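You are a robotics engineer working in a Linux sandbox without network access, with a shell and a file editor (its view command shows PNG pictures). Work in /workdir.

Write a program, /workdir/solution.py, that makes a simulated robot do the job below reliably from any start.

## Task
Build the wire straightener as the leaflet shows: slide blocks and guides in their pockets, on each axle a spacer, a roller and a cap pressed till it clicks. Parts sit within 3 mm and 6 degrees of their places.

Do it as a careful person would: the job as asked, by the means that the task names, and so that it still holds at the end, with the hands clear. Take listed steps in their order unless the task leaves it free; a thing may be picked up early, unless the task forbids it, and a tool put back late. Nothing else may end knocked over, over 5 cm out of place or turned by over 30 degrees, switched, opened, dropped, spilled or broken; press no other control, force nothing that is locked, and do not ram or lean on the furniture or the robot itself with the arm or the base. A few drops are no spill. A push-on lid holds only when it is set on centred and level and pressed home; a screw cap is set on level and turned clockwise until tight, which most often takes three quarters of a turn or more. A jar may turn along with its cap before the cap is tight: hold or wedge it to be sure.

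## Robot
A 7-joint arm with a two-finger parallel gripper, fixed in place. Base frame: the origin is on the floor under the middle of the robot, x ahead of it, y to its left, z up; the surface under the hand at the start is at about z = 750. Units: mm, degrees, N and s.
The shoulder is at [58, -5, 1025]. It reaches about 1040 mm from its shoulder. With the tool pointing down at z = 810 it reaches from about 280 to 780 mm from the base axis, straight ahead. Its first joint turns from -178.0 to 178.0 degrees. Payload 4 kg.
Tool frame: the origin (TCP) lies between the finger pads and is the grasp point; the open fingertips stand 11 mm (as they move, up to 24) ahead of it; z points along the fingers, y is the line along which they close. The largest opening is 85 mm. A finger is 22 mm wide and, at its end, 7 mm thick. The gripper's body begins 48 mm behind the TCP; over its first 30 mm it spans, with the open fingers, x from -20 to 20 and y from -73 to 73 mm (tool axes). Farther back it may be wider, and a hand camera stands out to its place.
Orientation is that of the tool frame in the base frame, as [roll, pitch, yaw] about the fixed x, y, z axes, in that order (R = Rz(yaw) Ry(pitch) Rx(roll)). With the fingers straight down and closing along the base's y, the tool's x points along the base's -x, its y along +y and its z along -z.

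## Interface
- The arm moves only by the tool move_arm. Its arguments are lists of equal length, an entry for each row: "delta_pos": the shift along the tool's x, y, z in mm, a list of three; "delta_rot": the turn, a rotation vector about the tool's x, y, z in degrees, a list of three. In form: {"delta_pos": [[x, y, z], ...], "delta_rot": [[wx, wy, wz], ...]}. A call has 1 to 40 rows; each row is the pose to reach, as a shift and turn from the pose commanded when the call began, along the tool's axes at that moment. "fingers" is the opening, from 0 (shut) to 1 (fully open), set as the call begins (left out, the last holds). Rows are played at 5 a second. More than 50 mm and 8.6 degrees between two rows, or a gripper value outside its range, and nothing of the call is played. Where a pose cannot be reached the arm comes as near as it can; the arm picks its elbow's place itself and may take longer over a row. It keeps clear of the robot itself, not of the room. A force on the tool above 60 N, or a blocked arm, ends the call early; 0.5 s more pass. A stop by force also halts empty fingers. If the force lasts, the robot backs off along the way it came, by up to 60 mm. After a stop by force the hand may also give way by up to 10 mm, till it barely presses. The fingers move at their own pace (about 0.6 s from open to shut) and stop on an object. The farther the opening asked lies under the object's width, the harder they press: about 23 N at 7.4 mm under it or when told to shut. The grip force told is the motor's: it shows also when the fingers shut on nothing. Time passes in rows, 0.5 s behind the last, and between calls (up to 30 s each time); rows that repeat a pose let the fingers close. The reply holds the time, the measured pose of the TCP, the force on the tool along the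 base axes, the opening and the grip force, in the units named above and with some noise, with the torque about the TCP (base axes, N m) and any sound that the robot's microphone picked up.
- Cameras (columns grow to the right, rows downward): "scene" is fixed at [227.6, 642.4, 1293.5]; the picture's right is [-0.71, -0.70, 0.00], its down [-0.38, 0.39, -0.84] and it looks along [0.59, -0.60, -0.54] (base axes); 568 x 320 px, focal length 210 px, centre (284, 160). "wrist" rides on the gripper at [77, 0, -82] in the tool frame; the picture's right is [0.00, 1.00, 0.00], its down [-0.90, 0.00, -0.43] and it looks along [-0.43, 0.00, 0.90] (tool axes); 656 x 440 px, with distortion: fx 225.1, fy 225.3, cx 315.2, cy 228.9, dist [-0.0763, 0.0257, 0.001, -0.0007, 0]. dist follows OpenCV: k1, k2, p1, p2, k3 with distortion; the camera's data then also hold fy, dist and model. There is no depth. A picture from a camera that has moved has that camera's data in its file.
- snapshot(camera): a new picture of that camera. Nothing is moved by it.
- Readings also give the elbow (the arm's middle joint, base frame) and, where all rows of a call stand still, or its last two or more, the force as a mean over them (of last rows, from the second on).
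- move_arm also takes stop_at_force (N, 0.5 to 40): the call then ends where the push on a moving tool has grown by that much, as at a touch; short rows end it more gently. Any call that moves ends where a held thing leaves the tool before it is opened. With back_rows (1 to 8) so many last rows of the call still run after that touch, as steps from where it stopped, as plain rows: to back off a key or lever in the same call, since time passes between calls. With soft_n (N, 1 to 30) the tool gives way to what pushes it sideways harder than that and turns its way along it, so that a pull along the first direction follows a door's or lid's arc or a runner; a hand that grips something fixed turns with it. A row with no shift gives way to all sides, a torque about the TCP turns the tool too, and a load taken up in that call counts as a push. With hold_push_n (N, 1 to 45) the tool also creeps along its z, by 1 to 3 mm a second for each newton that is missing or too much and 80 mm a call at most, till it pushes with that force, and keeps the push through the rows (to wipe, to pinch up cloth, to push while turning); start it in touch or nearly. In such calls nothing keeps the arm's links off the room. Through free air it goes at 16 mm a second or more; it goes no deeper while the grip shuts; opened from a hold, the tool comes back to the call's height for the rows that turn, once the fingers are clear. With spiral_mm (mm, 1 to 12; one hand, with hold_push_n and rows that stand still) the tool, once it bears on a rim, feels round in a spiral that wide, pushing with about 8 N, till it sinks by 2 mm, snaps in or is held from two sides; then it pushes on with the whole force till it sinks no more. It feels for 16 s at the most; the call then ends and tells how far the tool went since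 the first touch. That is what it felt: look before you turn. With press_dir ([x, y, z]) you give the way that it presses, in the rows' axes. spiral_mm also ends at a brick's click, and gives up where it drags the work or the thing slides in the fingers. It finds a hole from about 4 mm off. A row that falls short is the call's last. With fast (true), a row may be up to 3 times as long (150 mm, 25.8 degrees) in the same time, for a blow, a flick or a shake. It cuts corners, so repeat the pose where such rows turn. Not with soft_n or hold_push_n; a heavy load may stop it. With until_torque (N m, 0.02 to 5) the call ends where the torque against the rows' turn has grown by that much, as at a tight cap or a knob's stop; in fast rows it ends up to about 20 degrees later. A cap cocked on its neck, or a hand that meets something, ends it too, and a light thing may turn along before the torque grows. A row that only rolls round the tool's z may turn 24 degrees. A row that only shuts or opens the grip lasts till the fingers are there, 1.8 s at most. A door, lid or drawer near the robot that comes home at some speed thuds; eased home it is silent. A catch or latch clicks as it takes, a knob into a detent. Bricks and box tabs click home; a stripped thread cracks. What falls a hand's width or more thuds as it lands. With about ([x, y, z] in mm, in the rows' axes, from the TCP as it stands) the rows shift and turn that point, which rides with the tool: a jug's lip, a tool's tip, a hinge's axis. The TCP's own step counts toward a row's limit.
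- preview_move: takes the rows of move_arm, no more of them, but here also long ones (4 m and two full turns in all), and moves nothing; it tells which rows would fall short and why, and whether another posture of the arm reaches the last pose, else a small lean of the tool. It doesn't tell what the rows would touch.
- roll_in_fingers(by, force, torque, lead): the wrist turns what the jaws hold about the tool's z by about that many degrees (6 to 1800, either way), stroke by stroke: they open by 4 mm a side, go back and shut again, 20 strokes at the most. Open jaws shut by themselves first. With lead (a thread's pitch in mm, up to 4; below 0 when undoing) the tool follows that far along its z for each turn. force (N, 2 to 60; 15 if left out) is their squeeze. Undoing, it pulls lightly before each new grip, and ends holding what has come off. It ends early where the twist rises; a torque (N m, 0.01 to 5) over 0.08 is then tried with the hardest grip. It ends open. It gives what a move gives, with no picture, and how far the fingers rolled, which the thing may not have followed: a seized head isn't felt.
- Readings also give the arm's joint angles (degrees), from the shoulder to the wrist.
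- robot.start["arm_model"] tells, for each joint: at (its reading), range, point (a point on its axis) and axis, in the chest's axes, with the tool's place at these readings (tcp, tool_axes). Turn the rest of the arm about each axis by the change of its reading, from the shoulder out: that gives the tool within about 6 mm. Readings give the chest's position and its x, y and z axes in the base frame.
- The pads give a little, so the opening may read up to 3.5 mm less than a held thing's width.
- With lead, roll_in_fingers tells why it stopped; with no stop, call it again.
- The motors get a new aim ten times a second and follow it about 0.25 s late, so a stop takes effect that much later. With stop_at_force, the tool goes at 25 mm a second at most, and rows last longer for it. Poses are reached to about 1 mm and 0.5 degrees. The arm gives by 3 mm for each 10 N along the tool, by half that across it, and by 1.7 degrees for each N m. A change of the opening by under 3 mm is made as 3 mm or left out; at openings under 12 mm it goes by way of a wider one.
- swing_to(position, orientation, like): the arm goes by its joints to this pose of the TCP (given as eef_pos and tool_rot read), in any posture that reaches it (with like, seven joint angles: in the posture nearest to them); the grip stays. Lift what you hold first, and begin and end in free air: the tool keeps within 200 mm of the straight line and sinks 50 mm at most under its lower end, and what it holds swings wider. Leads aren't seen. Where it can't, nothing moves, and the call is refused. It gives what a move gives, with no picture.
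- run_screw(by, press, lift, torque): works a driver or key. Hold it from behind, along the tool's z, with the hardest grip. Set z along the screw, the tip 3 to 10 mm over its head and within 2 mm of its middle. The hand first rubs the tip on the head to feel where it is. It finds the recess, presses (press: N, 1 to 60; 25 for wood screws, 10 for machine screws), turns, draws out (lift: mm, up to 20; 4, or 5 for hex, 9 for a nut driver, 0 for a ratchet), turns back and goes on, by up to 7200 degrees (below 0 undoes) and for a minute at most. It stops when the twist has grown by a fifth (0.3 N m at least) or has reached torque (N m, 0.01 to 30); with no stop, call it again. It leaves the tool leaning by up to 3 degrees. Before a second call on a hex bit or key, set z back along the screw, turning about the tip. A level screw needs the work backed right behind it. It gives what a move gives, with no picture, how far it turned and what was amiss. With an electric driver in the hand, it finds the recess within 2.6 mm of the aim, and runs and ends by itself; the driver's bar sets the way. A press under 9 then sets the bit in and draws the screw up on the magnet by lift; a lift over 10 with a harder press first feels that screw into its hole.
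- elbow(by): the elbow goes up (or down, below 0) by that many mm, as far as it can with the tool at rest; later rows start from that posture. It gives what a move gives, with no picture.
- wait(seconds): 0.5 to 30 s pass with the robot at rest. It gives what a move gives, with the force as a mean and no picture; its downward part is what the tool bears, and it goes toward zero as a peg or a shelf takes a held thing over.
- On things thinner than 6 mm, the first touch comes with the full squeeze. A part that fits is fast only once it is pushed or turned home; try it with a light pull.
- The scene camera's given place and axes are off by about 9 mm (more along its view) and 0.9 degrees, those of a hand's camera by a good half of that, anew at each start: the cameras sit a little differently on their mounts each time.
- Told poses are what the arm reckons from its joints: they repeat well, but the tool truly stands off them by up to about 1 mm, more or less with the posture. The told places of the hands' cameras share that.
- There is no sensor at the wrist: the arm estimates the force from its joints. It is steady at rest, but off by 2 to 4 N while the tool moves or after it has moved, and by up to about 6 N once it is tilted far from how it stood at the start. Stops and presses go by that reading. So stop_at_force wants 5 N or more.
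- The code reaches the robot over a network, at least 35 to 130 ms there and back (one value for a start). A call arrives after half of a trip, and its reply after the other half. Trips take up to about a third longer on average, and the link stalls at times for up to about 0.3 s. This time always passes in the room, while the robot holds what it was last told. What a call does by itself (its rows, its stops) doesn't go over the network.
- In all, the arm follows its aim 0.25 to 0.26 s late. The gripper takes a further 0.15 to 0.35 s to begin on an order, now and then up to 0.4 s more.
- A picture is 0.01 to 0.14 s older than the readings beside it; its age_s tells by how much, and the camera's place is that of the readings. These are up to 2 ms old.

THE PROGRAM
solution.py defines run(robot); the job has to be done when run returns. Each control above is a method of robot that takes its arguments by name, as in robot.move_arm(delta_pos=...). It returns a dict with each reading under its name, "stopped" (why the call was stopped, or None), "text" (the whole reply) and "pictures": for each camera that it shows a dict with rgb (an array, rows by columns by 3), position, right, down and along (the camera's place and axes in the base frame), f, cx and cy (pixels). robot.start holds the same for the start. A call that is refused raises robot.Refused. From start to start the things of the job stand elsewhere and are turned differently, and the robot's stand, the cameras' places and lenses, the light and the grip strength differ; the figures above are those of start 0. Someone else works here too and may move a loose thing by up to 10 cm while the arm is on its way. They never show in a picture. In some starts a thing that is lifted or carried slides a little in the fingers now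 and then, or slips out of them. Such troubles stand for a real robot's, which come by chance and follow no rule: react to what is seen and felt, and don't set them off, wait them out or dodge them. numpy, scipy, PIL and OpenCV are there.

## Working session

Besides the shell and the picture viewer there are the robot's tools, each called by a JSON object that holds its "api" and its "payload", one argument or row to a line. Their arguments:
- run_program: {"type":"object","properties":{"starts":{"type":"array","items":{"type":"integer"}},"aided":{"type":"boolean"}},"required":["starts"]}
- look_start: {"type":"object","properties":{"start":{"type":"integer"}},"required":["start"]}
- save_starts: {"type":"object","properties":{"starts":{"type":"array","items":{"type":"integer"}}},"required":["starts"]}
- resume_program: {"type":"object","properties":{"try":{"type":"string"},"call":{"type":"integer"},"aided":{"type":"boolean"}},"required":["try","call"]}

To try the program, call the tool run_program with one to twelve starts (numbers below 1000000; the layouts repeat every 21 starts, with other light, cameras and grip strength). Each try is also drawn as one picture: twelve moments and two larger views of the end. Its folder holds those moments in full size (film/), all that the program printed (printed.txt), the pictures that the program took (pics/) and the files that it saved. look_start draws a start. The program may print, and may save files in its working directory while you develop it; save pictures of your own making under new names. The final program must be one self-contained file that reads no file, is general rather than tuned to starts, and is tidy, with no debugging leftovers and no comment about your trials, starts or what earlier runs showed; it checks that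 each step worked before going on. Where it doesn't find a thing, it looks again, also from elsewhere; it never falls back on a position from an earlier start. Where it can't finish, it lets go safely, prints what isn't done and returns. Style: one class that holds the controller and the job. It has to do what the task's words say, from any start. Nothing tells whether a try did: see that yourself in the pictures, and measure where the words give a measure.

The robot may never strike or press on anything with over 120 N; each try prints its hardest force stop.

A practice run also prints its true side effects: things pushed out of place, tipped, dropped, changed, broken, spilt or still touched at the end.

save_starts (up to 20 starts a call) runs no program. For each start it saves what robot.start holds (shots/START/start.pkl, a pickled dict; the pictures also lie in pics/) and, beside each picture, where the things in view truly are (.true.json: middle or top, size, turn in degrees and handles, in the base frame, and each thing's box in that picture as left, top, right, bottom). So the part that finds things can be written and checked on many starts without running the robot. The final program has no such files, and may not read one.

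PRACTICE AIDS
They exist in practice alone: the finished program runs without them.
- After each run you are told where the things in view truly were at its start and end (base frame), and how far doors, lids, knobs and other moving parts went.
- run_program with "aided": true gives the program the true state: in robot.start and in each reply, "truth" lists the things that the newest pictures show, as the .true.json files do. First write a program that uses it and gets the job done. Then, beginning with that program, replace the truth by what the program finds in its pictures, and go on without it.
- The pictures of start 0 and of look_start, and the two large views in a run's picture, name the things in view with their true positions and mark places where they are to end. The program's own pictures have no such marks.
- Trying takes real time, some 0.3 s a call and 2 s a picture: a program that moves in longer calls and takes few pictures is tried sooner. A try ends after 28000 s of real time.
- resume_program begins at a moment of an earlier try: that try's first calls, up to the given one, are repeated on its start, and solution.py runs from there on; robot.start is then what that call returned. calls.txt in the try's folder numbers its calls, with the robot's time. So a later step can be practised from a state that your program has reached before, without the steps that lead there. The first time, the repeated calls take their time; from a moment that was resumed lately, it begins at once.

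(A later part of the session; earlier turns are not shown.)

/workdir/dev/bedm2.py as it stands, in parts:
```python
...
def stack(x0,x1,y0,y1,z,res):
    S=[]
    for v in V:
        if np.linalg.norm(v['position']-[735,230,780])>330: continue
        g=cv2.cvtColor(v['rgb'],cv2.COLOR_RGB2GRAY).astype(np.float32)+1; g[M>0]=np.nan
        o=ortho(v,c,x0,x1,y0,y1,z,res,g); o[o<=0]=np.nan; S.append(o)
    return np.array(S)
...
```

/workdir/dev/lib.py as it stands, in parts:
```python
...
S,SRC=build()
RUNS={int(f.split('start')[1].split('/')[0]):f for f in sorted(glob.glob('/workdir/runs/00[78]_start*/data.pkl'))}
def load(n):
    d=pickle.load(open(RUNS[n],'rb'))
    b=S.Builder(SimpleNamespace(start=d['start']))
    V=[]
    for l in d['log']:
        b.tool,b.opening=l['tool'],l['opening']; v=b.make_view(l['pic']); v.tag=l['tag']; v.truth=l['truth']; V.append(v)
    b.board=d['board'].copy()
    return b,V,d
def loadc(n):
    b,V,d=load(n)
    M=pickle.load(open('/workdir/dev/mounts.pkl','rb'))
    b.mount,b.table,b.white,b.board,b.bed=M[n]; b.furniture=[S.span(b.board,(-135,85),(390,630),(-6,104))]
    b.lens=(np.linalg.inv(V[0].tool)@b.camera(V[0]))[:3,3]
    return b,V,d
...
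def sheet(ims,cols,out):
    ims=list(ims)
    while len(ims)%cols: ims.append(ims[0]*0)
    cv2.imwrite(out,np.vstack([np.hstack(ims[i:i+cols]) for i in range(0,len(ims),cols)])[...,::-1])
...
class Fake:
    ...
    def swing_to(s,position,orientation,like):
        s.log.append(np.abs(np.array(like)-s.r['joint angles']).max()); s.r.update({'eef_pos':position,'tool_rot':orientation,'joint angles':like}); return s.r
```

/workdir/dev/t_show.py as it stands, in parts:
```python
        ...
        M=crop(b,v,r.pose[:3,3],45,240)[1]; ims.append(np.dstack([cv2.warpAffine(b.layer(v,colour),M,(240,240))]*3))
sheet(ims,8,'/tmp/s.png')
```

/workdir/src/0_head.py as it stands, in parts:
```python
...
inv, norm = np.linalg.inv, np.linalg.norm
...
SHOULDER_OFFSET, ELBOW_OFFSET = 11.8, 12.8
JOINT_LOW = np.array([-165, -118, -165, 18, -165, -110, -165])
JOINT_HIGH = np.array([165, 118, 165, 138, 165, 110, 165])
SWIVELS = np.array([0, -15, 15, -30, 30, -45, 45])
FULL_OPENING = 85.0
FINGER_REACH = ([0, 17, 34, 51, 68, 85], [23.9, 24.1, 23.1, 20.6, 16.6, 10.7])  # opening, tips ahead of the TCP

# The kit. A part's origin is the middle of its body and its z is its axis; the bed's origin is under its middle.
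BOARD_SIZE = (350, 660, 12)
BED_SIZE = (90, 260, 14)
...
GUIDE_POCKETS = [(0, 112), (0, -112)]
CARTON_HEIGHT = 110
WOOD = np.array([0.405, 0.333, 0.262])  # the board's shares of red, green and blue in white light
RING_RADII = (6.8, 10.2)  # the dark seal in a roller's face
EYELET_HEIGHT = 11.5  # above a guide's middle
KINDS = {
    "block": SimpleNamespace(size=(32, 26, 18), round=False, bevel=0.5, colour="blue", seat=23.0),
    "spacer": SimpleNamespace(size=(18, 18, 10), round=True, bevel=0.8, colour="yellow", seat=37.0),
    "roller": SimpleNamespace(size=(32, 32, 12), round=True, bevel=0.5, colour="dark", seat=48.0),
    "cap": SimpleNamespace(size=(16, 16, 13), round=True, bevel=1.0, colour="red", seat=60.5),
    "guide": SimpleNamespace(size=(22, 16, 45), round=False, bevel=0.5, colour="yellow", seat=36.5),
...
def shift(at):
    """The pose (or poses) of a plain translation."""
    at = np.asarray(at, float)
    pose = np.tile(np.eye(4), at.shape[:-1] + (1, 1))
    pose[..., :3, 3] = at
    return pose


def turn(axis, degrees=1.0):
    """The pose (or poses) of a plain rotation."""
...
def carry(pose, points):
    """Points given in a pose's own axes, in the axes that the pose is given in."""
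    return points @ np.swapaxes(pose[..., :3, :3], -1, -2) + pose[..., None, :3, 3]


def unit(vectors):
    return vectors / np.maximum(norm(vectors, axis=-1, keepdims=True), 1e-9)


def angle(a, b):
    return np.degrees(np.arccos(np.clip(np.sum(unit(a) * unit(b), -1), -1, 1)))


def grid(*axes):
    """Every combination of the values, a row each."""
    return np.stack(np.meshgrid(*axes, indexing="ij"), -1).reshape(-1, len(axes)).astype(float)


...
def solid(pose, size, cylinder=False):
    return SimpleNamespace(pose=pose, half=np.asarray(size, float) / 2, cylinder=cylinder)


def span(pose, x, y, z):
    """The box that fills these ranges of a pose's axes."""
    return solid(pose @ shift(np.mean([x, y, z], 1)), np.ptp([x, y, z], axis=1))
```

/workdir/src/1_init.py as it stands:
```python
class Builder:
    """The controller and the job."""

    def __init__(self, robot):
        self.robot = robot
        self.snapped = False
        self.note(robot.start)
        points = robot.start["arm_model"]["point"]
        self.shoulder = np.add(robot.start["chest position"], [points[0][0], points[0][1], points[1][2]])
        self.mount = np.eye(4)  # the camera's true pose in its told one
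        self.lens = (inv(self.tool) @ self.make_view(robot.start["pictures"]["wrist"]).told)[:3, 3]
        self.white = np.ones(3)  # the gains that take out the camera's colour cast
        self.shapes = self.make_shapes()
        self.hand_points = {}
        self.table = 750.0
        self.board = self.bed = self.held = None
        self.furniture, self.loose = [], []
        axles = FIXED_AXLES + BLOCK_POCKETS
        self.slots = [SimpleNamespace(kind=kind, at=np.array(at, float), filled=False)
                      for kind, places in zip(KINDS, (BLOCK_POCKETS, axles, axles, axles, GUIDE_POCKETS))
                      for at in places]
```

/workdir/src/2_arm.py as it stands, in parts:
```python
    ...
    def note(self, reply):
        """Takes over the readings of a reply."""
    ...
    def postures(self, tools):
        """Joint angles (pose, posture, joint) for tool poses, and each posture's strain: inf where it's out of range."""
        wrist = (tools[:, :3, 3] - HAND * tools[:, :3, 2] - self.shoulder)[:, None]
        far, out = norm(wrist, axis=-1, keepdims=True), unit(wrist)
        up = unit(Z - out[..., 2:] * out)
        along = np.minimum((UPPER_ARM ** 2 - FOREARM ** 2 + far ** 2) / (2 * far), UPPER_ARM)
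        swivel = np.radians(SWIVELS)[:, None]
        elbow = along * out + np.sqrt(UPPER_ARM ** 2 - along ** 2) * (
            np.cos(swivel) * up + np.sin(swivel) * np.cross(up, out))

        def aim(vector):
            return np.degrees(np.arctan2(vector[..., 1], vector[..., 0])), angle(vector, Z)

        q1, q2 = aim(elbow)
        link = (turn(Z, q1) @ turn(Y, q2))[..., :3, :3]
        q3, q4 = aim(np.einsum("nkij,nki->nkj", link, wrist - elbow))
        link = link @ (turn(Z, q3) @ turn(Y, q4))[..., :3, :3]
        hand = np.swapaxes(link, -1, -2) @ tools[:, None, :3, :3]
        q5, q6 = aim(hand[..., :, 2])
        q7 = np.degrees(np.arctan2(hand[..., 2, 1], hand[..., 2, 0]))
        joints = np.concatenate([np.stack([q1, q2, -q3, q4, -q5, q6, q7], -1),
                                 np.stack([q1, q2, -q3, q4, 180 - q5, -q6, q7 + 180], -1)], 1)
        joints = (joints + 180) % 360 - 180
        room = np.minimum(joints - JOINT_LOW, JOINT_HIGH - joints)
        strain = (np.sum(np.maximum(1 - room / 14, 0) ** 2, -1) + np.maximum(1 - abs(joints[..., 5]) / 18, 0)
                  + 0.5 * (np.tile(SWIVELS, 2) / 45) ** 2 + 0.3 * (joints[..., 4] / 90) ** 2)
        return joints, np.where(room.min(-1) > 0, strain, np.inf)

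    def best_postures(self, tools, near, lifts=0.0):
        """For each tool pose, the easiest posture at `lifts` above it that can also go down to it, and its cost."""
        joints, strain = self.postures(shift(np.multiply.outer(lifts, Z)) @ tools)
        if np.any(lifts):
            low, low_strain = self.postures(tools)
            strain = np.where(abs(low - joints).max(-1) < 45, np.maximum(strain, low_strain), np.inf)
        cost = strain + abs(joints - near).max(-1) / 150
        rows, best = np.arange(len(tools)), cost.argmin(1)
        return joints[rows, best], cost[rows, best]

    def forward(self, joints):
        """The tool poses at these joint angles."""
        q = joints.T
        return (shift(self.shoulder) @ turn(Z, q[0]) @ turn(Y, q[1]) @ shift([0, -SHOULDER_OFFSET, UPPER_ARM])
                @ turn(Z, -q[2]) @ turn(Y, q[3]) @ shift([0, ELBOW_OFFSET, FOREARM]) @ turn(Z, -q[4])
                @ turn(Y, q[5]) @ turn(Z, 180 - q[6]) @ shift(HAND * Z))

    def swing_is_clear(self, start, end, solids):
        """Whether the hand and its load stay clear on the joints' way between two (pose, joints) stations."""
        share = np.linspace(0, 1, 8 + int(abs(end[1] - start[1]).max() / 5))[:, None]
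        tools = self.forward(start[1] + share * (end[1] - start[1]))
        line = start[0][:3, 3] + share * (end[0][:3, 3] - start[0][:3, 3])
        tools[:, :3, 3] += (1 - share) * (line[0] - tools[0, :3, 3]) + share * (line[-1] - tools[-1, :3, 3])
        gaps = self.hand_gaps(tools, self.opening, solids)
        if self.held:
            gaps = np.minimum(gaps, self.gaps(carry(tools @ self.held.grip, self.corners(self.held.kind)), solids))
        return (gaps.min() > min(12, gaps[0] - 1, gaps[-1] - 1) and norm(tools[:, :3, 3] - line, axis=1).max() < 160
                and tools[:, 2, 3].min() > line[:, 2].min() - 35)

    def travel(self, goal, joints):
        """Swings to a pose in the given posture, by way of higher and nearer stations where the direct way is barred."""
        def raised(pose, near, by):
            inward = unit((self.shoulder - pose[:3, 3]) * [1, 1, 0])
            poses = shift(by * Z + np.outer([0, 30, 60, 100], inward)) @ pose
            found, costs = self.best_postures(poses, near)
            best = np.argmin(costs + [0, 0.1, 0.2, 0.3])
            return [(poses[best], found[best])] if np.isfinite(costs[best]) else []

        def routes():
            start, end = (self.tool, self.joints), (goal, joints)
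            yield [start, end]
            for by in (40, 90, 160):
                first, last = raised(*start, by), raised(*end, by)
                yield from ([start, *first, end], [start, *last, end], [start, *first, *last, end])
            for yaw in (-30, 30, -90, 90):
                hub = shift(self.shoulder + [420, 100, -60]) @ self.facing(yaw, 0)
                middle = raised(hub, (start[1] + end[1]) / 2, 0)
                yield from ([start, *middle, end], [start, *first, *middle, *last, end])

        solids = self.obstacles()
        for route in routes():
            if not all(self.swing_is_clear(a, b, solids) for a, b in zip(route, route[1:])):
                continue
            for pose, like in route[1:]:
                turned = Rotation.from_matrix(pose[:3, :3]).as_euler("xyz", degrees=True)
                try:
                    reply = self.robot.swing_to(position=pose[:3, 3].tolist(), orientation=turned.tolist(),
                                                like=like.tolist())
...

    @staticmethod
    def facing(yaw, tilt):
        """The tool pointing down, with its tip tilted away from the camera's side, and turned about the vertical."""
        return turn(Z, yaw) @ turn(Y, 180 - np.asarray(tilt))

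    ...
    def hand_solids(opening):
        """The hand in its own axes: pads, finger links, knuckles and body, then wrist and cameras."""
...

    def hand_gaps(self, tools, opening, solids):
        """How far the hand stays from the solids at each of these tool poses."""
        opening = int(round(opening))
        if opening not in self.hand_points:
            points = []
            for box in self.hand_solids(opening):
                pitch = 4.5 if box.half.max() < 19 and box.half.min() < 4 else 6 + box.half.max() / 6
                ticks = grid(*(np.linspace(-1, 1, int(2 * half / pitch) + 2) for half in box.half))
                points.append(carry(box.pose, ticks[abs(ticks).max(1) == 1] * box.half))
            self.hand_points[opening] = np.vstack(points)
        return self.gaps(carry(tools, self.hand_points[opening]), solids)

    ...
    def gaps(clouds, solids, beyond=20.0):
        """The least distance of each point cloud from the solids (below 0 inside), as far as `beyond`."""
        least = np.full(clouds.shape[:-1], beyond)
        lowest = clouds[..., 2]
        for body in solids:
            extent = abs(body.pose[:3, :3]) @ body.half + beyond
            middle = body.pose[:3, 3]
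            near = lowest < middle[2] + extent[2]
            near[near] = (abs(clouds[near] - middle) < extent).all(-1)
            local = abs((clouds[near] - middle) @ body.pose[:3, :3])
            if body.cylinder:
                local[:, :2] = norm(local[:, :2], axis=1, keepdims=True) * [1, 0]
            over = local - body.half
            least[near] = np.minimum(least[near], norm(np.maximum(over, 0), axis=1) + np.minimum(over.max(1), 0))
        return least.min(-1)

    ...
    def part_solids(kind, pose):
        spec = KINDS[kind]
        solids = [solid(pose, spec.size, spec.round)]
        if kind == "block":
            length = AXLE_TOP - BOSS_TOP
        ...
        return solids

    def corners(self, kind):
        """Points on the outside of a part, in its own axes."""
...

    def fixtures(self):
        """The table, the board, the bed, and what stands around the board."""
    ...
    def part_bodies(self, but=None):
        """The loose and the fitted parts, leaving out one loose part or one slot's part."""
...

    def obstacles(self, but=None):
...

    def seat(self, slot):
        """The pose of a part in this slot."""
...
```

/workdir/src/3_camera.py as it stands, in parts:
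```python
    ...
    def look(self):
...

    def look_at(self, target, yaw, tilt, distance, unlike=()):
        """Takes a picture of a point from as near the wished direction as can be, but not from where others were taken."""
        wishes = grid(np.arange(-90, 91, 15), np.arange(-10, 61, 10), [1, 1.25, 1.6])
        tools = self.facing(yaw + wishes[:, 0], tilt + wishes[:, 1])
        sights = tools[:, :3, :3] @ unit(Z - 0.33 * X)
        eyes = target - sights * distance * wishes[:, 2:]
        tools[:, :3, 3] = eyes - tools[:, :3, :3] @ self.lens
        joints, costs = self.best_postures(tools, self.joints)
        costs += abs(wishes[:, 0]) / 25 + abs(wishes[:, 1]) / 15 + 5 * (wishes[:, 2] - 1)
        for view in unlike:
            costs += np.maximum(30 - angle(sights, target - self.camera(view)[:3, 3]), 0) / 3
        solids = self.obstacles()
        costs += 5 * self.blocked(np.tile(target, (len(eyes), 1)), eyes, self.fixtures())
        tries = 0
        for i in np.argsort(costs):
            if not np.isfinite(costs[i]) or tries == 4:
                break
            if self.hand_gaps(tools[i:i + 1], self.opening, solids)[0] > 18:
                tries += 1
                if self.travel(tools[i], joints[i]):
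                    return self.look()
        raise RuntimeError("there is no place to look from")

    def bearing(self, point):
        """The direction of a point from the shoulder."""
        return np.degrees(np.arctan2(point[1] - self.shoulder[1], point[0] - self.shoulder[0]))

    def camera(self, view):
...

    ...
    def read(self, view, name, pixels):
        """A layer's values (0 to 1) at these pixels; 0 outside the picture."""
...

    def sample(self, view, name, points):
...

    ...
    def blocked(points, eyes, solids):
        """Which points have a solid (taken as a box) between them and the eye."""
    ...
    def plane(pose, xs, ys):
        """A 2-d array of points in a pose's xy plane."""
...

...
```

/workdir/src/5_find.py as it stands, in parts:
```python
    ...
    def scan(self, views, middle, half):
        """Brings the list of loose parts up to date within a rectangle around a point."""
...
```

```bash
cd /workdir && python3 - <<'E'
s=open('src/0_head.py').read()
s=s.replace("JOINT_LOW = np.array([-165, -118, -165, 18, -165, -110, -165])","JOINT_LOW = np.array([-165, -118, -165, 18, -100, 8, -165])")
s=s.replace("JOINT_HIGH = np.array([165, 118, 165, 138, 165, 110, 165])","JOINT_HIGH = np.array([165, 118, 165, 138, 100, 110, 165])")
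s=s.replace("CARTON_HEIGHT = 110\n","CARTON_HEIGHT = 110\nFREE_BEHIND = 22  # behind the board, up to the leaflet and the shelf\n")
s=s.replace("FULL_OPENING = 85.0\n","FULL_OPENING = 85.0\nPAD_HALF_WIDTH, PAD_LENGTH = 11, 37\nLIFT = 45  # how far over a grip the hand arrives and leaves\n")
open('src/0_head.py','w').write(s)

s=open('src/2_arm.py').read()
a=s.index('        joints = np.concatenate([np.stack([q1'); b=s.index('    def best_postures')
s=s[:a]+'''        joints = np.stack([q1, q2, -q3, q4, -q5, q6, q7], -1)
        room = np.minimum(joints - JOINT_LOW, JOINT_HIGH - joints)
        strain = np.sum(np.maximum(1 - room / 14, 0) ** 2, -1) + 0.5 * (SWIVELS / 45) ** 2 + 0.3 * (q5 / 90) ** 2
        return joints, np.where(room.min(-1) > 0, strain, np.inf)

'''+s[b:]
a=s.index('    def best_postures'); b=s.index('    def forward')
s=s[:a]+'''    def best_postures(self, tools, near, lift=0):
        """For each tool pose, the easiest posture at `lift` above it that can also go down to it, and its cost."""
        joints, strain = self.postures(shift(lift * Z) @ tools)
        if lift:
            low, low_strain = self.postures(tools)
            strain = np.where(abs(low - joints).max(-1) < 45, np.maximum(strain, low_strain), np.inf)
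        cost = strain + abs(joints - near).max(-1) / 200
        rows, best = np.arange(len(tools)), cost.argmin(1)
        return joints[rows, best], cost[rows, best]

'''+s[b:]
a=s.index('    def swing_is_clear'); b=s.index('    @staticmethod\n    def facing')
s=s[:a]+'''    def swing_is_clear(self, start, end, solids):
        """Whether the hand and its load stay clear on the joints' way between two (pose, joints) stations."""
        share = np.linspace(0, 1, 8 + int(abs(end[1] - start[1])[:4].max() + abs(end[1] - start[1]).max() / 6))[:, None]
        tools = self.forward(start[1] + share * (end[1] - start[1]))
        line = start[0][:3, 3] + share * (end[0][:3, 3] - start[0][:3, 3])
        tools[:, :3, 3] += (1 - share) * (line[0] - tools[0, :3, 3]) + share * (line[-1] - tools[-1, :3, 3])
        gaps = self.hand_gaps(tools, self.opening, solids)
        if self.held:
            gaps = np.minimum(gaps, self.gaps(carry(tools @ self.held.grip, self.corners(self.held.kind)), solids))
        return (gaps.min() > min(12, gaps[0] - 1, gaps[-1] - 1) and norm(tools[:, :3, 3] - line, axis=1).max() < 160
                and tools[:, 2, 3].min() > line[:, 2].min() - 35)

    def travel(self, goal, joints):
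        """Swings to a pose in the given posture, by way of higher and nearer stations where the direct way is barred.

        Tells whether there was a way.
        """
        def raised(pose, near, by):
            inward = unit((self.shoulder - pose[:3, 3]) * [1, 1, 0])
            poses = shift(by * Z + np.outer([0, 0.5, 1, 1.5], by * inward)) @ pose
            found, costs = self.best_postures(poses, near)
            best = np.argmin(costs + ([0, 0.1, 0.2, 0.3] if by < 50 else [0.3, 0.15, 0, 0.1]))
            return [(poses[best], found[best])] if np.isfinite(costs[best]) else []

        def routes():
            start, end = (self.tool, self.joints), (goal, joints)
            yield [start, end]
            halfway = (start[1] + end[1]) / 2
            for by in (20, 45, 80, 130, 180):
                first, last = raised(*start, by), raised(*end, by)
                middle = raised(self.forward(halfway[None])[0], halfway, by)
                for stations in (first, last, middle, first + last, first + middle + last):
                    yield [start, *stations, end]

        solids = self.obstacles()
        for route in routes():
            if all(self.swing_is_clear(a, b, solids) for a, b in zip(route, route[1:])):
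                for pose, like in route[1:]:
                    turned = Rotation.from_matrix(pose[:3, :3]).as_euler("xyz", degrees=True)
                    try:
                        reply = self.robot.swing_to(position=pose[:3, 3].tolist(), orientation=turned.tolist(),
                                                    like=like.tolist())
                    except self.robot.Refused as refusal:
                        print(f"a swing was refused: {refusal}")
                        return False
                    if self.note(reply)["stopped"]:
                        raise RuntimeError(f"a swing was stopped: {reply['stopped']}")
                return True
        return False

'''+s[b:]
a=s.index('    def hand_gaps'); b=s.index('    @staticmethod\n    def gaps')
s=s[:a]+'''    def hand_gaps(self, tools, opening, solids, tips_only=False):
        """How far the hand stays from the solids at each of these tool poses."""
        key = round(opening), tips_only
        if key not in self.hand_points:
            points = []
            for box in self.hand_solids(key[0])[:2 if tips_only else None]:
                pitch = 5.5 if box.half.max() < 19 and box.half.min() < 4 else 6 + box.half.max() / 6
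                ticks = grid(*(np.linspace(-1, 1, int(2 * half / pitch + 1.9)) for half in box.half))
                keep = (ticks[:, 2] > 0.1) & (abs(ticks) == 1).sum(1) // 2 > 0 if tips_only else abs(ticks).max(1) == 1
                points.append(carry(box.pose, ticks[keep] * box.half))
            self.hand_points[key] = np.vstack(points)
        return self.gaps(carry(tools, self.hand_points[key]), solids)

'''+s[b:]
s=s.replace("keep = (ticks[:, 2] > 0.1) & (abs(ticks) == 1).sum(1) // 2 > 0 if tips_only else abs(ticks).max(1) == 1","sides = np.sum(abs(ticks) == 1, 1)\n                keep = (sides > 1) & (ticks[:, 2] > 0) if tips_only else sides > 0")
a=s.index('        least = np.full(clouds'); b=s.index('    @staticmethod\n    def part_solids')
s=s[:a]+'''        points = np.ascontiguousarray(clouds.reshape(-1, 3).T)
        least = np.full(points.shape[1], float(beyond))
        low, high = points.min(1, initial=np.inf), points.max(1, initial=-np.inf)
        for body in solids:
            middle, extent = body.pose[:3, 3], abs(body.pose[:3, :3]) @ body.half + beyond
            if (low > middle + extent).any() or (high < middle - extent).any():
                continue
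            near = np.flatnonzero(points[2] < middle[2] + extent[2])
            for axis in (1, 0):
                near = near[abs(points[axis, near] - middle[axis]) < extent[axis]]
            local = abs(body.pose[:3, :3].T @ (points[:, near] - middle[:, None]))
            if body.cylinder:
                local[0], local[1] = np.hypot(local[0], local[1]), 0
            over = local - body.half[:, None]
            least[near] = np.minimum(least[near], norm(np.maximum(over, 0), axis=0) + np.minimum(over.max(0), 0))
        return least.reshape(clouds.shape[:-1]).min(-1)

'''+s[b:]
open('src/2_arm.py','w').write(s)

s=open('src/3_camera.py').read()
a=s.index('    def look_at'); b=s.index('    def bearing')
s=s[:a]+'''    def look_at(self, target, way, distance, unlike=(), spin=180):
        """Takes a picture of a point from as near the wished way as can be, but not from where others were taken.

        `spin` is the wished side of the camera: 0 toward the robot, 180 away from it.
        """
        wishes = grid([-40, 0, 40], np.arange(-30, 61, 10), np.arange(0, 360, 20), [1, 1.25, 1.6])
        tools = self.facing(self.bearing(target) + wishes[:, 0], wishes[:, 1]) @ turn(Z, wishes[:, 2])
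        ways = tools[:, :3, :3] @ unit(0.33 * X - Z)
        eyes = target + ways * distance * wishes[:, 3:]
        tools[:, :3, 3] = eyes - tools[:, :3, :3] @ self.lens
        joints, costs = self.best_postures(tools, self.joints)
        costs += angle(ways, way) / 12 + abs((wishes[:, 2] - spin + 180) % 360 - 180) / 120 + 5 * (wishes[:, 3] - 1)
        for view in unlike:
            costs += np.maximum(28 - angle(ways, self.camera(view)[:3, 3] - target), 0) / 3
        costs += 5 * self.blocked(np.tile(target, (len(eyes), 1)), eyes, self.fixtures())
        order = np.argsort(costs)[:np.isfinite(costs).sum()]
        solids, tries = self.obstacles(), 0
        for i in order:
            if self.hand_gaps(tools[i:i + 1], self.opening, solids)[0] > 15:
                if self.travel(tools[i], joints[i]):
                    return self.look()
                tries += 1
                if tries == 8:
                    break
        raise RuntimeError("there is no place to look from")

'''+s[b:]
open('src/3_camera.py','w').write(s)
E
cat > src/6_plan.py <<'E'

    # ---------------------------------------------------------------- planning grips

    @staticmethod
    def alike(kind):
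        """The turns that leave a part looking the same."""
        turns = turn(Z, np.arange(0, 360, 10 if KINDS[kind].round else 180))
        return np.vstack([turns, turns @ turn(Y, 180)]) if kind in ("spacer", "roller") else turns

    def grips(self, kind):
        """The ways to hold a part: each has a turn of the tool in the part's axes, and places along the pads."""
        spec, found = KINDS[kind], []
        sides = [(np.eye(4), 0.0)] + [(turn(Z, 90), 0.2)] * (not spec.round) + [(turn(X, 90), 0.5)] * (kind != "block")
        for (side, penalty), tilt in product(sides, np.arange(-180, 180, 5)):
            long, width, high = abs(np.array(spec.size) @ side[:3, :3])
            on_line = spec.round and side[2, 2] > 0.5
            face = grid([0] if on_line else np.arange(0.5 - long / 2, long / 2), [0], np.arange(0.5 - high / 2, high / 2))
            if spec.round and not on_line:
                face = face[norm(face, axis=1) < long / 2]
            lean = turn(Y, 180 - tilt)
            face = face @ lean[:3, :3]
            places = grid(np.arange(-12, 13, 3), [0], face[:, 2].min() + np.arange(4, 22, 1.25))
            beside = face - places[:, None]
            covered = np.sum((abs(beside[..., 0]) < PAD_HALF_WIDTH - 2.5) & (beside[..., 2] < 0), 1)
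            hold = covered if on_line else np.sqrt(covered) * 0.7
            tools = side @ lean @ shift(places - np.interp(width, *FINGER_REACH) * Z)
            costs = penalty + 10 / np.clip(hold, 1, 13) + (places[:, 0] / 14) ** 2 + 0.004 * places[:, 2]
            if np.any(hold > 3):
                found.append(SimpleNamespace(tools=tools[hold > 3], costs=costs[hold > 3], width=width, tilt=tilt))
        return found

    def room(self, tools, width, solids, own):
        """The widest extra opening, and the cost of the tightness, with which the hand can come down to a tool pose."""
        fixed, parts = solids
        way = shift(np.outer([0, 10, 25, LIFT], Z)) @ tools
        for extra, penalty in ((14, 0), (9, 0.3), (5, 0.9)):
            gaps = [min(self.hand_gaps(way, opening, group).min() for opening in (width, width + extra))
                    for group in (fixed, parts)]
            if min(gaps) > 0.9 and self.hand_gaps(way, width + extra, own).min() > 1.9:
                return extra, penalty + max(5 - gaps[1], 0) * 0.25
        return 0, np.inf

    def plan(self, part, goals, goal_costs, most_tilt, worth=np.inf):
        """The best grip with which a part can be both picked up and put down at one of the goals."""
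        poses = part.pose @ self.alike(part.kind), goals
        solids = self.fixtures(), self.part_bodies(part)
        options = []
        for grip in self.grip_lists[part.kind]:
            middle, ends = grip.tools[grip.costs.argmin()], []
            for tools, limit in zip((poses[0] @ middle, goals @ middle), (62, most_tilt)):
                tilts = angle(tools[:, :3, 2], -Z)
                ends.append(np.where(tilts < limit, (tilts / 45) ** 2, np.inf))
            if max(costs.min() for costs in ends) < np.inf:
                for pose, costs in zip(poses, ends):
                    fit = np.isfinite(costs)
                    costs[fit] += self.best_postures(pose[fit] @ middle, EASY_POSTURE, LIFT)[1]
                ends[1] += goal_costs(goals @ middle)
                options.append((grip.costs.min() + ends[0].min() + ends[1].min(), grip, ends))
        best = None
        for bound, grip, ends in sorted(options, key=lambda option: option[0]):
            if bound >= worth:
                break
            tables, extras = [], [{}, {}]
            for pose, costs in zip(poses, ends):
                fit = np.flatnonzero(costs < worth)
                gaps = self.hand_gaps(pose[fit, None] @ grip.tools, grip.width + 4, solids[0] + solids[1], True)
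                tables.append(np.full((len(pose), len(grip.tools)), np.inf))
                tables[-1][fit] = np.where(gaps > 1.1, costs[fit, None] + 0.8 * np.maximum(2 - gaps, 0), np.inf)
            while True:
                totals = grip.costs + tables[0].min(0) + tables[1].min(0)
                place = totals.argmin()
                if totals[place] >= worth:
                    break
                rows = [table[:, place].argmin() for table in tables]
                unchecked = [k for k in (0, 1) if rows[k] not in extras[k]]
                if not unchecked:
                    worth = totals[place]
                    best = SimpleNamespace(start=poses[0][rows[0]], goal=goals[rows[1]], grip=inv(grip.tools[place]),
                                           width=grip.width, extras=[extras[k][rows[k]] for k in (0, 1)], cost=worth,
                                           tilt=grip.tilt)
                    break
                k = unchecked[0]
                pose = poses[k][rows[k]]
                extras[k][rows[k]], cost = self.room(pose @ grip.tools[place], grip.width, solids,
                                                     self.part_solids(part.kind, pose))
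                tables[k][rows[k]] += cost
        return best

    def plan_fitting(self, part, slot):
        """A plan to bring a part straight into its slot, best with the camera looking down on it there."""
        goals = self.seat(slot) @ turn(Z, np.arange(0, 360, 10 if KINDS[part.kind].round else 180))
        return self.plan(part, goals, lambda tools: angle(tools[:, :3, :3] @ (self.lens - 20 * Z), Z) / 40, 38, 8.0)

    def plan_staging(self, part):
        """A plan to put a part on a free spot: standing if it can be, else lying ready to be stood up."""
        size = np.array(KINDS[part.kind].size)
        points = carry(self.board, grid(np.arange(-135, 20, 15), np.arange(-285, 286, 15), [BOARD_SIZE[2] / 2]))
        free = self.gaps(points[:, None] + 8 * Z, self.part_bodies(part) + [solid(self.bed, BED_SIZE), *self.furniture], 90)
        costs = abs(norm((points - self.shoulder)[:, :2], axis=1) - 520) / 6 - free + norm(points - self.bed[:3, 3], axis=1) / 20
        spots = []
        for _ in range(3):
            spots.append(points[costs.argmin()])
            costs[norm(points - spots[-1], axis=1) < 70] = np.inf
        for rests in ([np.eye(4)], turn(Y, 90) @ turn(Z, np.arange(0, 360, 30 if KINDS[part.kind].round else 90)),
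                      [turn(Y, 180)] * (part.kind != "block")):
            goals = np.array([shift(spot + abs(rest[2, :3]) @ size / 2 * Z * (1 if not KINDS[part.kind].round else 0)
                                    + KINDS[part.kind].round * (size[2] if abs(rest[2, 2]) > 0.5 else size[0]) / 2 * Z)
                              @ turn(Z, yaw) @ rest for spot in spots for yaw in range(0, 360, 20) for rest in rests])
            if not len(goals):
                continue
            ready = angle(goals[:, :3, 2], (self.shoulder - goals[:, :3, 3]) * [1, 1, 0]) / 90
            plan = self.plan(part, goals, lambda tools: (ready ** 2 if abs(rests[0][2, 2]) < 0.5 else 0), 58, 12.0)
            if plan:
                return plan
        return None
E
python3 - <<'E'
s=open('/workdir/src/0_head.py').read()
s=s.replace("SWIVELS =","EASY_POSTURE = np.array([15, 55, 0, 60, 0, 50, 0])\nSWIVELS =")
open('/workdir/src/0_head.py','w').write(s)
s=open('/workdir/src/1_init.py').read()
s=s.replace("        self.hand_points = {}\n","        self.grip_lists = {kind: self.grips(kind) for kind in KINDS}\n        self.hand_points = {}\n")
open('/workdir/src/1_init.py','w').write(s)
E
cat > dev/t_plan.py <<'E'
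import sys; sys.path.insert(0,'/workdir/dev')
from lib import *
import time,os
for n in ([int(a) for a in sys.argv[1:]] or sorted(RUNS)):
    b,V,d=loadc(n)
    f=f'/tmp/loose{n}.pkl'
    if not os.path.exists(f):
        b.scan([v for v in V if v.tag=='survey'],b.board[:3,3]+[-50,-30,0],(250,480))
        groups={}
        for v in V:
            if v.tag[0]=='close': groups.setdefault(v.tag,[]).append(v)
        for tag,vs in groups.items():
            if n!=8: b.scan(vs[:3],np.array(tag[2]),(50,50))
        pickle.dump(b.loose,open(f,'wb'))
    b.loose=[p for p in pickle.load(open(f,'rb')) if p.score>.19]
    b.furniture.append(S.span(b.board,(197,600),(-900,900),(0,600)))
    out=[]; t0=time.time()
    for slot in b.slots:
        c=[p for p in b.loose if p.kind==slot.kind]
        if not c: continue
        p=min(c,key=lambda p:np.linalg.norm(p.pose[:3,3]-b.shoulder)); t=time.time()
        pl=b.plan_fitting(p,slot); tilt=S.angle(p.pose[:3,2],S.Z)
        if pl: out.append(f"{p.kind[0]}{pl.tilt}/{pl.cost:.1f}/{pl.extras[0]},{pl.extras[1]}")
        else:
            pl=b.plan_staging(p)
            out.append(f"\n   [{p.kind} {p.pose[:3,3].round()} t{tilt:.0f} -> "+(f"{S.angle(pl.goal[:3,2],S.Z):.0f} grip{pl.tilt} w{pl.width:.0f} c{pl.cost:.1f} {pl.extras}" if pl else 'NONE')+f" {time.time()-t:.1f}s")
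            if pl:
                p.pose=pl.goal; pl=b.plan_fitting(p,slot); out.append(f"then {pl.tilt}/{pl.cost:.1f}]" if pl else 'then none]')
        b.loose.remove(p) if False else None
        b.loose=[q for q in b.loose if q is not p]; slot.filled=True
    print(n,f'{time.time()-t0:.0f}s',' '.join(out))
E
export OMP_NUM_THREADS=1 OPENBLAS_NUM_THREADS=1; (timeout 500 python3 dev/t_plan.py 1 2 3 > /tmp/a.txt 2>&1 &  timeout 500 python3 dev/t_plan.py 12 13 > /tmp/b.txt 2>&1; wait); cat /tmp/a.txt /tmp/b.txt
```

```text
1 6s b-5/2.5/14,14 b-20/3.6/14,14 s-15/3.0/14,14 s-10/2.9/14,14 
   [spacer [ 626. -109.  759.] t90 -> 90 grip95 w18 c1.9 [14, 14] 1.2s then none] s-5/3.3/14,14 s-5/3.3/14,14 r-15/2.3/14,14 r-20/2.3/14,14 r-20/2.4/14,14 r-25/3.3/14,14 
   [roller [820. 598. 756.] t0 -> NONE 0.7s c-15/3.0/14,14 c-15/2.9/14,14 c-20/2.9/14,14 c-15/2.8/14,14 c-30/3.8/14,14 g-20/2.2/14,14 g-20/2.0/14,14
2 7s b-5/2.6/14,14 b-5/2.4/14,14 s-15/3.0/14,14 s-5/2.8/14,14 s-5/2.8/14,14 s-5/3.2/14,14 s15/5.2/14,14 r-10/2.5/14,14 r-5/2.4/14,14 r-20/2.3/14,14 r0/2.6/14,14 r-20/3.0/14,14 c-10/3.0/14,14 c-5/2.9/14,14 c-5/2.8/14,14 c-15/2.8/14,14 c5/3.9/14,14 
   [guide [ 591. -158.  765.] t90 -> 90 grip90 w22 c2.5 [14, 14] 0.5s then none] g-15/1.9/14,14
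3 8s b-5/2.3/14,14 
   [block [788. 431. 760.] t0 -> NONE 0.5s s-5/2.7/14,14 s0/2.6/14,14 s0/2.6/14,14 s-5/3.2/14,14 s-5/3.2/14,14 r-5/2.3/14,14 r-5/2.3/14,14 r-5/2.3/14,14 r-5/2.3/14,14 r-10/2.5/14,14 c-5/2.8/14,14 c-5/2.8/14,14 c-5/2.9/14,14 c-5/2.7/14,14 
   [cap [826. -70. 757.] t0 -> NONE 1.2s g-20/2.1/14,14 g-20/2.0/14,14
12 13s b-5/2.4/14,14 
   [block [723. 470. 766.] t28 -> 0 grip-45 w32 c3.5 [14, 14] 0.2s then -5/2.3] s-5/2.7/14,14 s-5/2.7/14,14 
   [spacer [ 638. -163.  767.] t68 -> 90 grip65 w18 c3.3 [14, 14] 5.5s then 30/7.9] s-10/3.5/14,14 s15/5.3/14,14 r-10/2.2/14,14 r-5/2.4/14,14 
   [roller [518. 467. 761.] t43 -> 0 grip-55 w32 c5.0 [14, 14] 0.7s then -5/2.4] r0/2.5/14,14 r-15/2.7/14,14 c-5/3.2/14,14 c-5/3.0/14,14 c-20/2.9/14,14 c-5/2.8/14,14 c-15/2.8/14,14 g-15/2.3/14,14 g-30/2.9/14,14
13 4s b-10/2.5/14,14 b-5/2.4/14,14 s-15/2.9/14,14 s-10/2.6/14,14 s-10/2.6/14,14 s-10/3.6/14,14 s5/4.5/14,14 r-20/2.4/14,14 r-20/2.2/14,14 r-20/2.3/14,14 r-20/2.8/14,14 
   [roller [667. 621. 760.] t41 -> 90 grip105 w32 c2.5 [14, 14] 0.6s then none] c-15/3.0/14,14 c-15/2.9/14,14 c-15/2.9/14,14 c-15/2.8/14,14 c-15/2.7/14,14 g-20/2.1/14,14 g-20/2.2/14,14
```

```bash
cd /workdir && cat > /tmp/t12.py <<'E'
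import sys; sys.path.insert(0,'/workdir/dev')
from lib import *
ims=[]
for n in (1,3,7,11):
    b,V,d=loadc(n)
    xs,ys=np.arange(140,330,1.),np.arange(-500,460,1.)
    P=b.plane(b.board@S.shift([0,0,-6]),xs,ys)
    best=np.zeros(P.shape[:2]); im=np.zeros(P.shape)
    for v in V[1:]:
        eye=b.camera(v)[:3,3]; q=(eye[2]-750)/np.linalg.norm(P-eye,axis=-1)*(b.sample(v,'clear',P)>.99)
        m=q>best; best[m]=q[m]; im[m]=b.sample(v,'rgb',P)[m]
    im=cv2.resize((im*300).clip(0,255).astype(np.uint8),None,fx=2,fy=2)
    for x in (175,200,220,240): cv2.line(im,(0,(x-140)*2),(1920,(x-140)*2),(255,255,0)); cv2.putText(im,str(x),(0,(x-140)*2),0,.4,(255,255,0))
    for y in range(-400,401,100): cv2.putText(im,str(y),((y+500)*2,12),0,.4,(255,0,0))
    ims.append(im)
sheet(ims,1,'/tmp/s.png')
E
python3 /tmp/t12.py
```

```text
(no output)
```

View /tmp/s.png

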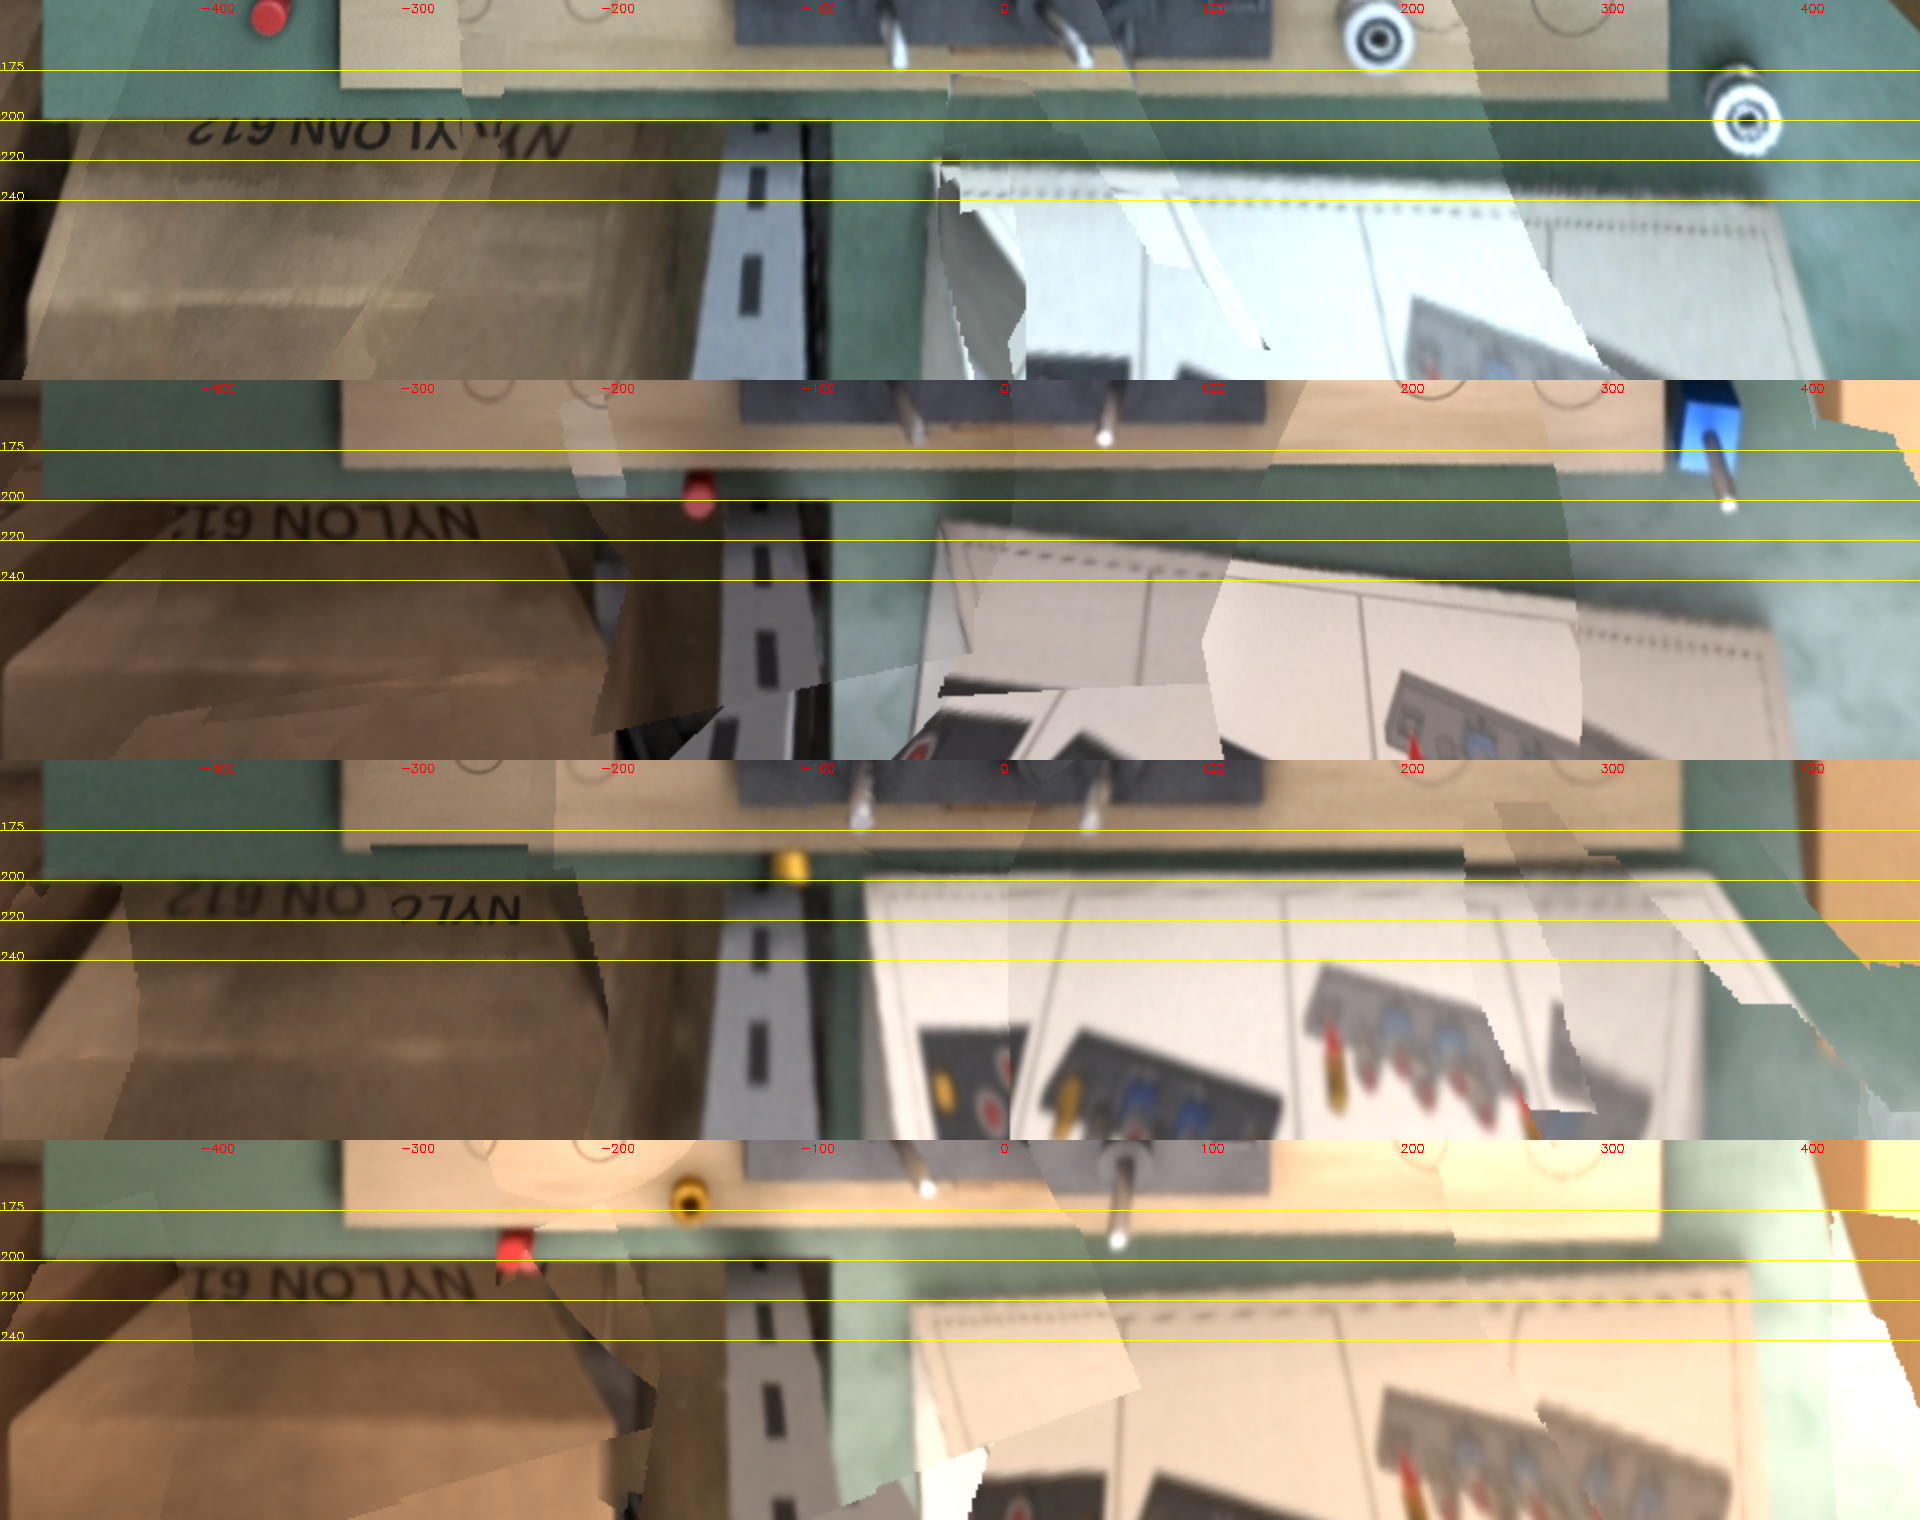

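```bash
cd /workdir && cat > /tmp/t13.py <<'E'
import sys; sys.path.insert(0,'/workdir/dev')
from lib import *
for n in (1,3,7,11,12):
    b,V,d=loadc(n); res=[]
    for x in range(200,330,4):
        P=S.carry(b.board,S.grid([x],np.arange(-135,-100,1.),np.arange(0,140,1.)))
        I=[]
        for v in V[:13]:
            g=b.sample(v,'rgb',P).mean(-1); m=b.sample(v,'clear',P)>.99
            if m.mean()>.6: I.append((g,m))
        c=[np.corrcoef(a[m&k],e[m&k])[0,1] for i,(a,m) in enumerate(I) for e,k in I[:i]]
        res.append((round(float(np.nanmean(c)),2),x))
    print(n,sorted(res)[::-1][:3])
E
python3 /tmp/t13.py
```

```text
1 [(0.77, 212), (0.58, 208), (0.52, 216)]
3 [(nan, 328), (nan, 324), (nan, 320)]
7 [(0.88, 212), (0.77, 208), (0.51, 216)]
11 [(nan, 328), (nan, 324), (nan, 320)]
12 [(nan, 328), (nan, 324), (nan, 320)]/tmp/t13.py:12: RuntimeWarning: Mean of empty slice
  res.append((round(float(np.nanmean(c)),2),x))
```

```bash
cd /workdir && python3 - <<'E'
s=open('dev/t_plan.py').read()
s=s.replace("b.furniture.append(S.span(b.board,(197,600),(-900,900),(0,600)))","b.furniture=[S.span(b.board,(-135,85),(398,630),(-6,104)),S.span(b.board,(210,600),(-900,-60),(-20,600)),S.span(b.board@S.shift([212,0,-6])@S.turn(S.Y,15),(0,300),(-100,900),(-50,600))]")
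open('dev/t_plan.py','w').write(s)
E
export OMP_NUM_THREADS=1 OPENBLAS_NUM_THREADS=1; (timeout 500 python3 dev/t_plan.py 1 3 5 6 7 8 > /tmp/a.txt 2>&1 &  timeout 500 python3 dev/t_plan.py 10 11 13 14 15 17 > /tmp/b.txt 2>&1; wait); cat /tmp/a.txt /tmp/b.txt | sed 's#/14,14##g'
```

```text
1 5s b-5/2.5 b-20/3.6 s-10/2.9 s-10/2.8 
   [spacer [ 626. -109.  759.] t90 -> 90 grip95 w18 c1.9 [14, 14] 1.4s then none] s-5/3.3 s-5/3.3 r-15/2.3 r-15/2.1 r-20/2.4 r-20/3.1 
   [roller [820. 598. 756.] t0 -> 0 grip-50 w32 c5.2 [14, 14] 0.1s then 0/2.5] c-15/3.0 c-15/2.8 c-15/2.8 c-15/2.8 c-15/3.0 g-20/2.2 g-20/2.0
3 6s b-5/2.3 
   [block [788. 431. 760.] t0 -> 0 grip-50 w32 c5.6 [14, 14] 0.2s then -5/2.2] s-5/2.6 s-10/2.5 s-10/2.4 s-5/3.2 s-5/3.2 r-5/2.1 r-5/2.1 r-5/2.1 r-5/2.3 r-10/2.5 c-5/2.7 c-5/2.7 c-5/2.7 c-5/2.7 c20/5.1 g-20/2.1 g-20/2.0
5 6s b-10/2.4 
   [block [774. 433. 764.] t90 -> 90 grip-135 w32 c5.1 [14, 14] 0.2s then none] s-5/2.7 s-10/2.7 s0/2.6 s-5/3.2 s-5/3.2 r-5/2.2 r-5/2.3 r-5/2.2 r0/2.5 r-20/3.0 c-5/2.9 c-5/2.8 c-5/2.8 c-5/2.8 c-5/2.7 g-15/2.3 g-20/2.0
6 3s b-15/3.1 b-10/2.7 s-20/3.2 s-15/2.9 s-15/2.8 s-15/3.4 s-10/3.4 r-20/2.5 r-20/2.3 r-20/2.3 r-15/3.3 r-35/4.5 
   [cap [502. 272. 758.] t90 -> 90 grip90 w16 c2.1 [14, 14] 1.0s then none] c-15/2.9 c-15/3.0 c-15/2.8 c-15/2.7 g-20/2.2 g-20/2.0
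7 16s b-5/2.5 b-5/2.4 s-10/2.7 s-10/2.7 s0/2.7 
   [spacer [ 729. -258.  759.] t19 -> NONE 2.8s 
   [spacer [818. -25. 760.] t56 -> 90 grip75 w18 c3.9 [14, 14] 8.4s then none] r-5/2.3 r-5/2.2 r-5/2.3 r0/2.6 r0/2.7 c-5/3.0 c-5/2.9 c-5/2.8 c-5/2.8 c-5/2.8 g-15/2.5 g-20/2.3
8 6s b-5/2.4 b-5/2.3 s-5/2.6 s-10/2.6 s0/2.6 s-5/3.2 s-5/3.2 r-5/2.2 r-5/2.1 
   [roller [554. 418. 761.] t45 -> 0 grip40 w32 c3.3 [14, 14] 0.6s then -5/2.1] r-15/2.9 r-35/4.1 c-5/2.8 c-5/2.7 c-5/2.7 c-5/2.6 c-5/2.6 g-15/2.3 g-20/2.3
10 6s b-5/2.5 
   [block [513. 526. 763.] t90 -> 90 grip90 w32 c1.8 [14, 14] 0.1s then none] s-10/2.6 s-10/2.7 s-5/2.7 s-5/3.2 s-5/3.3 r-10/2.4 r-5/2.2 r-5/2.2 r-10/2.5 
   [roller [663. 520. 763.] t34 -> 0 grip45 w32 c3.9 [14, 14] 0.2s then 0/2.6] c-15/2.9 c-5/2.8 c-5/2.7 c-5/2.7 c-15/2.9 g-15/2.3 g-35/3.4
11 5s b-5/2.3 b-5/2.4 s-10/2.6 s-10/2.6 s-5/2.6 s-5/3.2 s5/4.4 r-15/2.2 r-5/2.1 r-5/2.2 r-15/2.6 r-10/2.5 c-15/2.9 c-5/2.6 c-10/3.0 c-15/2.6 c20/4.9 g-15/2.2 g35/6.6
13 4s b-10/2.5 b-5/2.4 s-15/2.9 s-10/2.6 s-10/2.5 s-10/3.6 s-20/3.7 r-15/2.3 r-15/2.2 r-15/2.2 r-20/2.8 
   [roller [667. 621. 760.] t41 -> 90 grip105 w32 c2.5 [14, 14] 0.7s then none] c-15/3.0 c-15/2.9 c-15/2.8 c-15/2.8 c-15/2.7 g-20/2.1 g-20/2.2
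14 4s b-5/2.5 b-5/2.3 s-10/2.6 s35/7.3 s-10/2.4 s-5/3.1 s-5/3.1 r-30/2.5 r-5/2.0 r-5/2.0 r-5/2.3 r-10/2.5 c-15/2.9 c-5/2.8 c-5/2.7 c-15/2.7 c-5/2.5 g-15/2.1 g-15/2.1
15 5s b-5/2.4 b-5/2.6 s-5/2.6 s-10/2.6 s-10/2.5 s0/3.2 s-5/3.4 r-5/2.3 r-5/2.2 r-5/2.1 r0/2.6 r-35/3.7 c-5/2.9 c-5/2.8 c-5/2.7 c-5/2.8 c-15/2.8 g-15/2.2 g-15/2.0
17 5s b-5/2.6 
   [block [714. 573. 765.] t36 -> NONE 0.3s s-10/2.8 s-10/2.7 s-10/2.4 s-5/3.2 s-5/3.4 r-15/2.3 r-15/2.3 r-5/2.2 r-10/2.6 r-25/3.4 
   [cap [431. 200. 758.] t90 -> 90 grip95 w16 c1.2 [14, 14] 0.7s then none] c-15/2.9 c-5/2.6 c-15/2.6 c10/4.3 g-15/2.1 g-15/2.1
```

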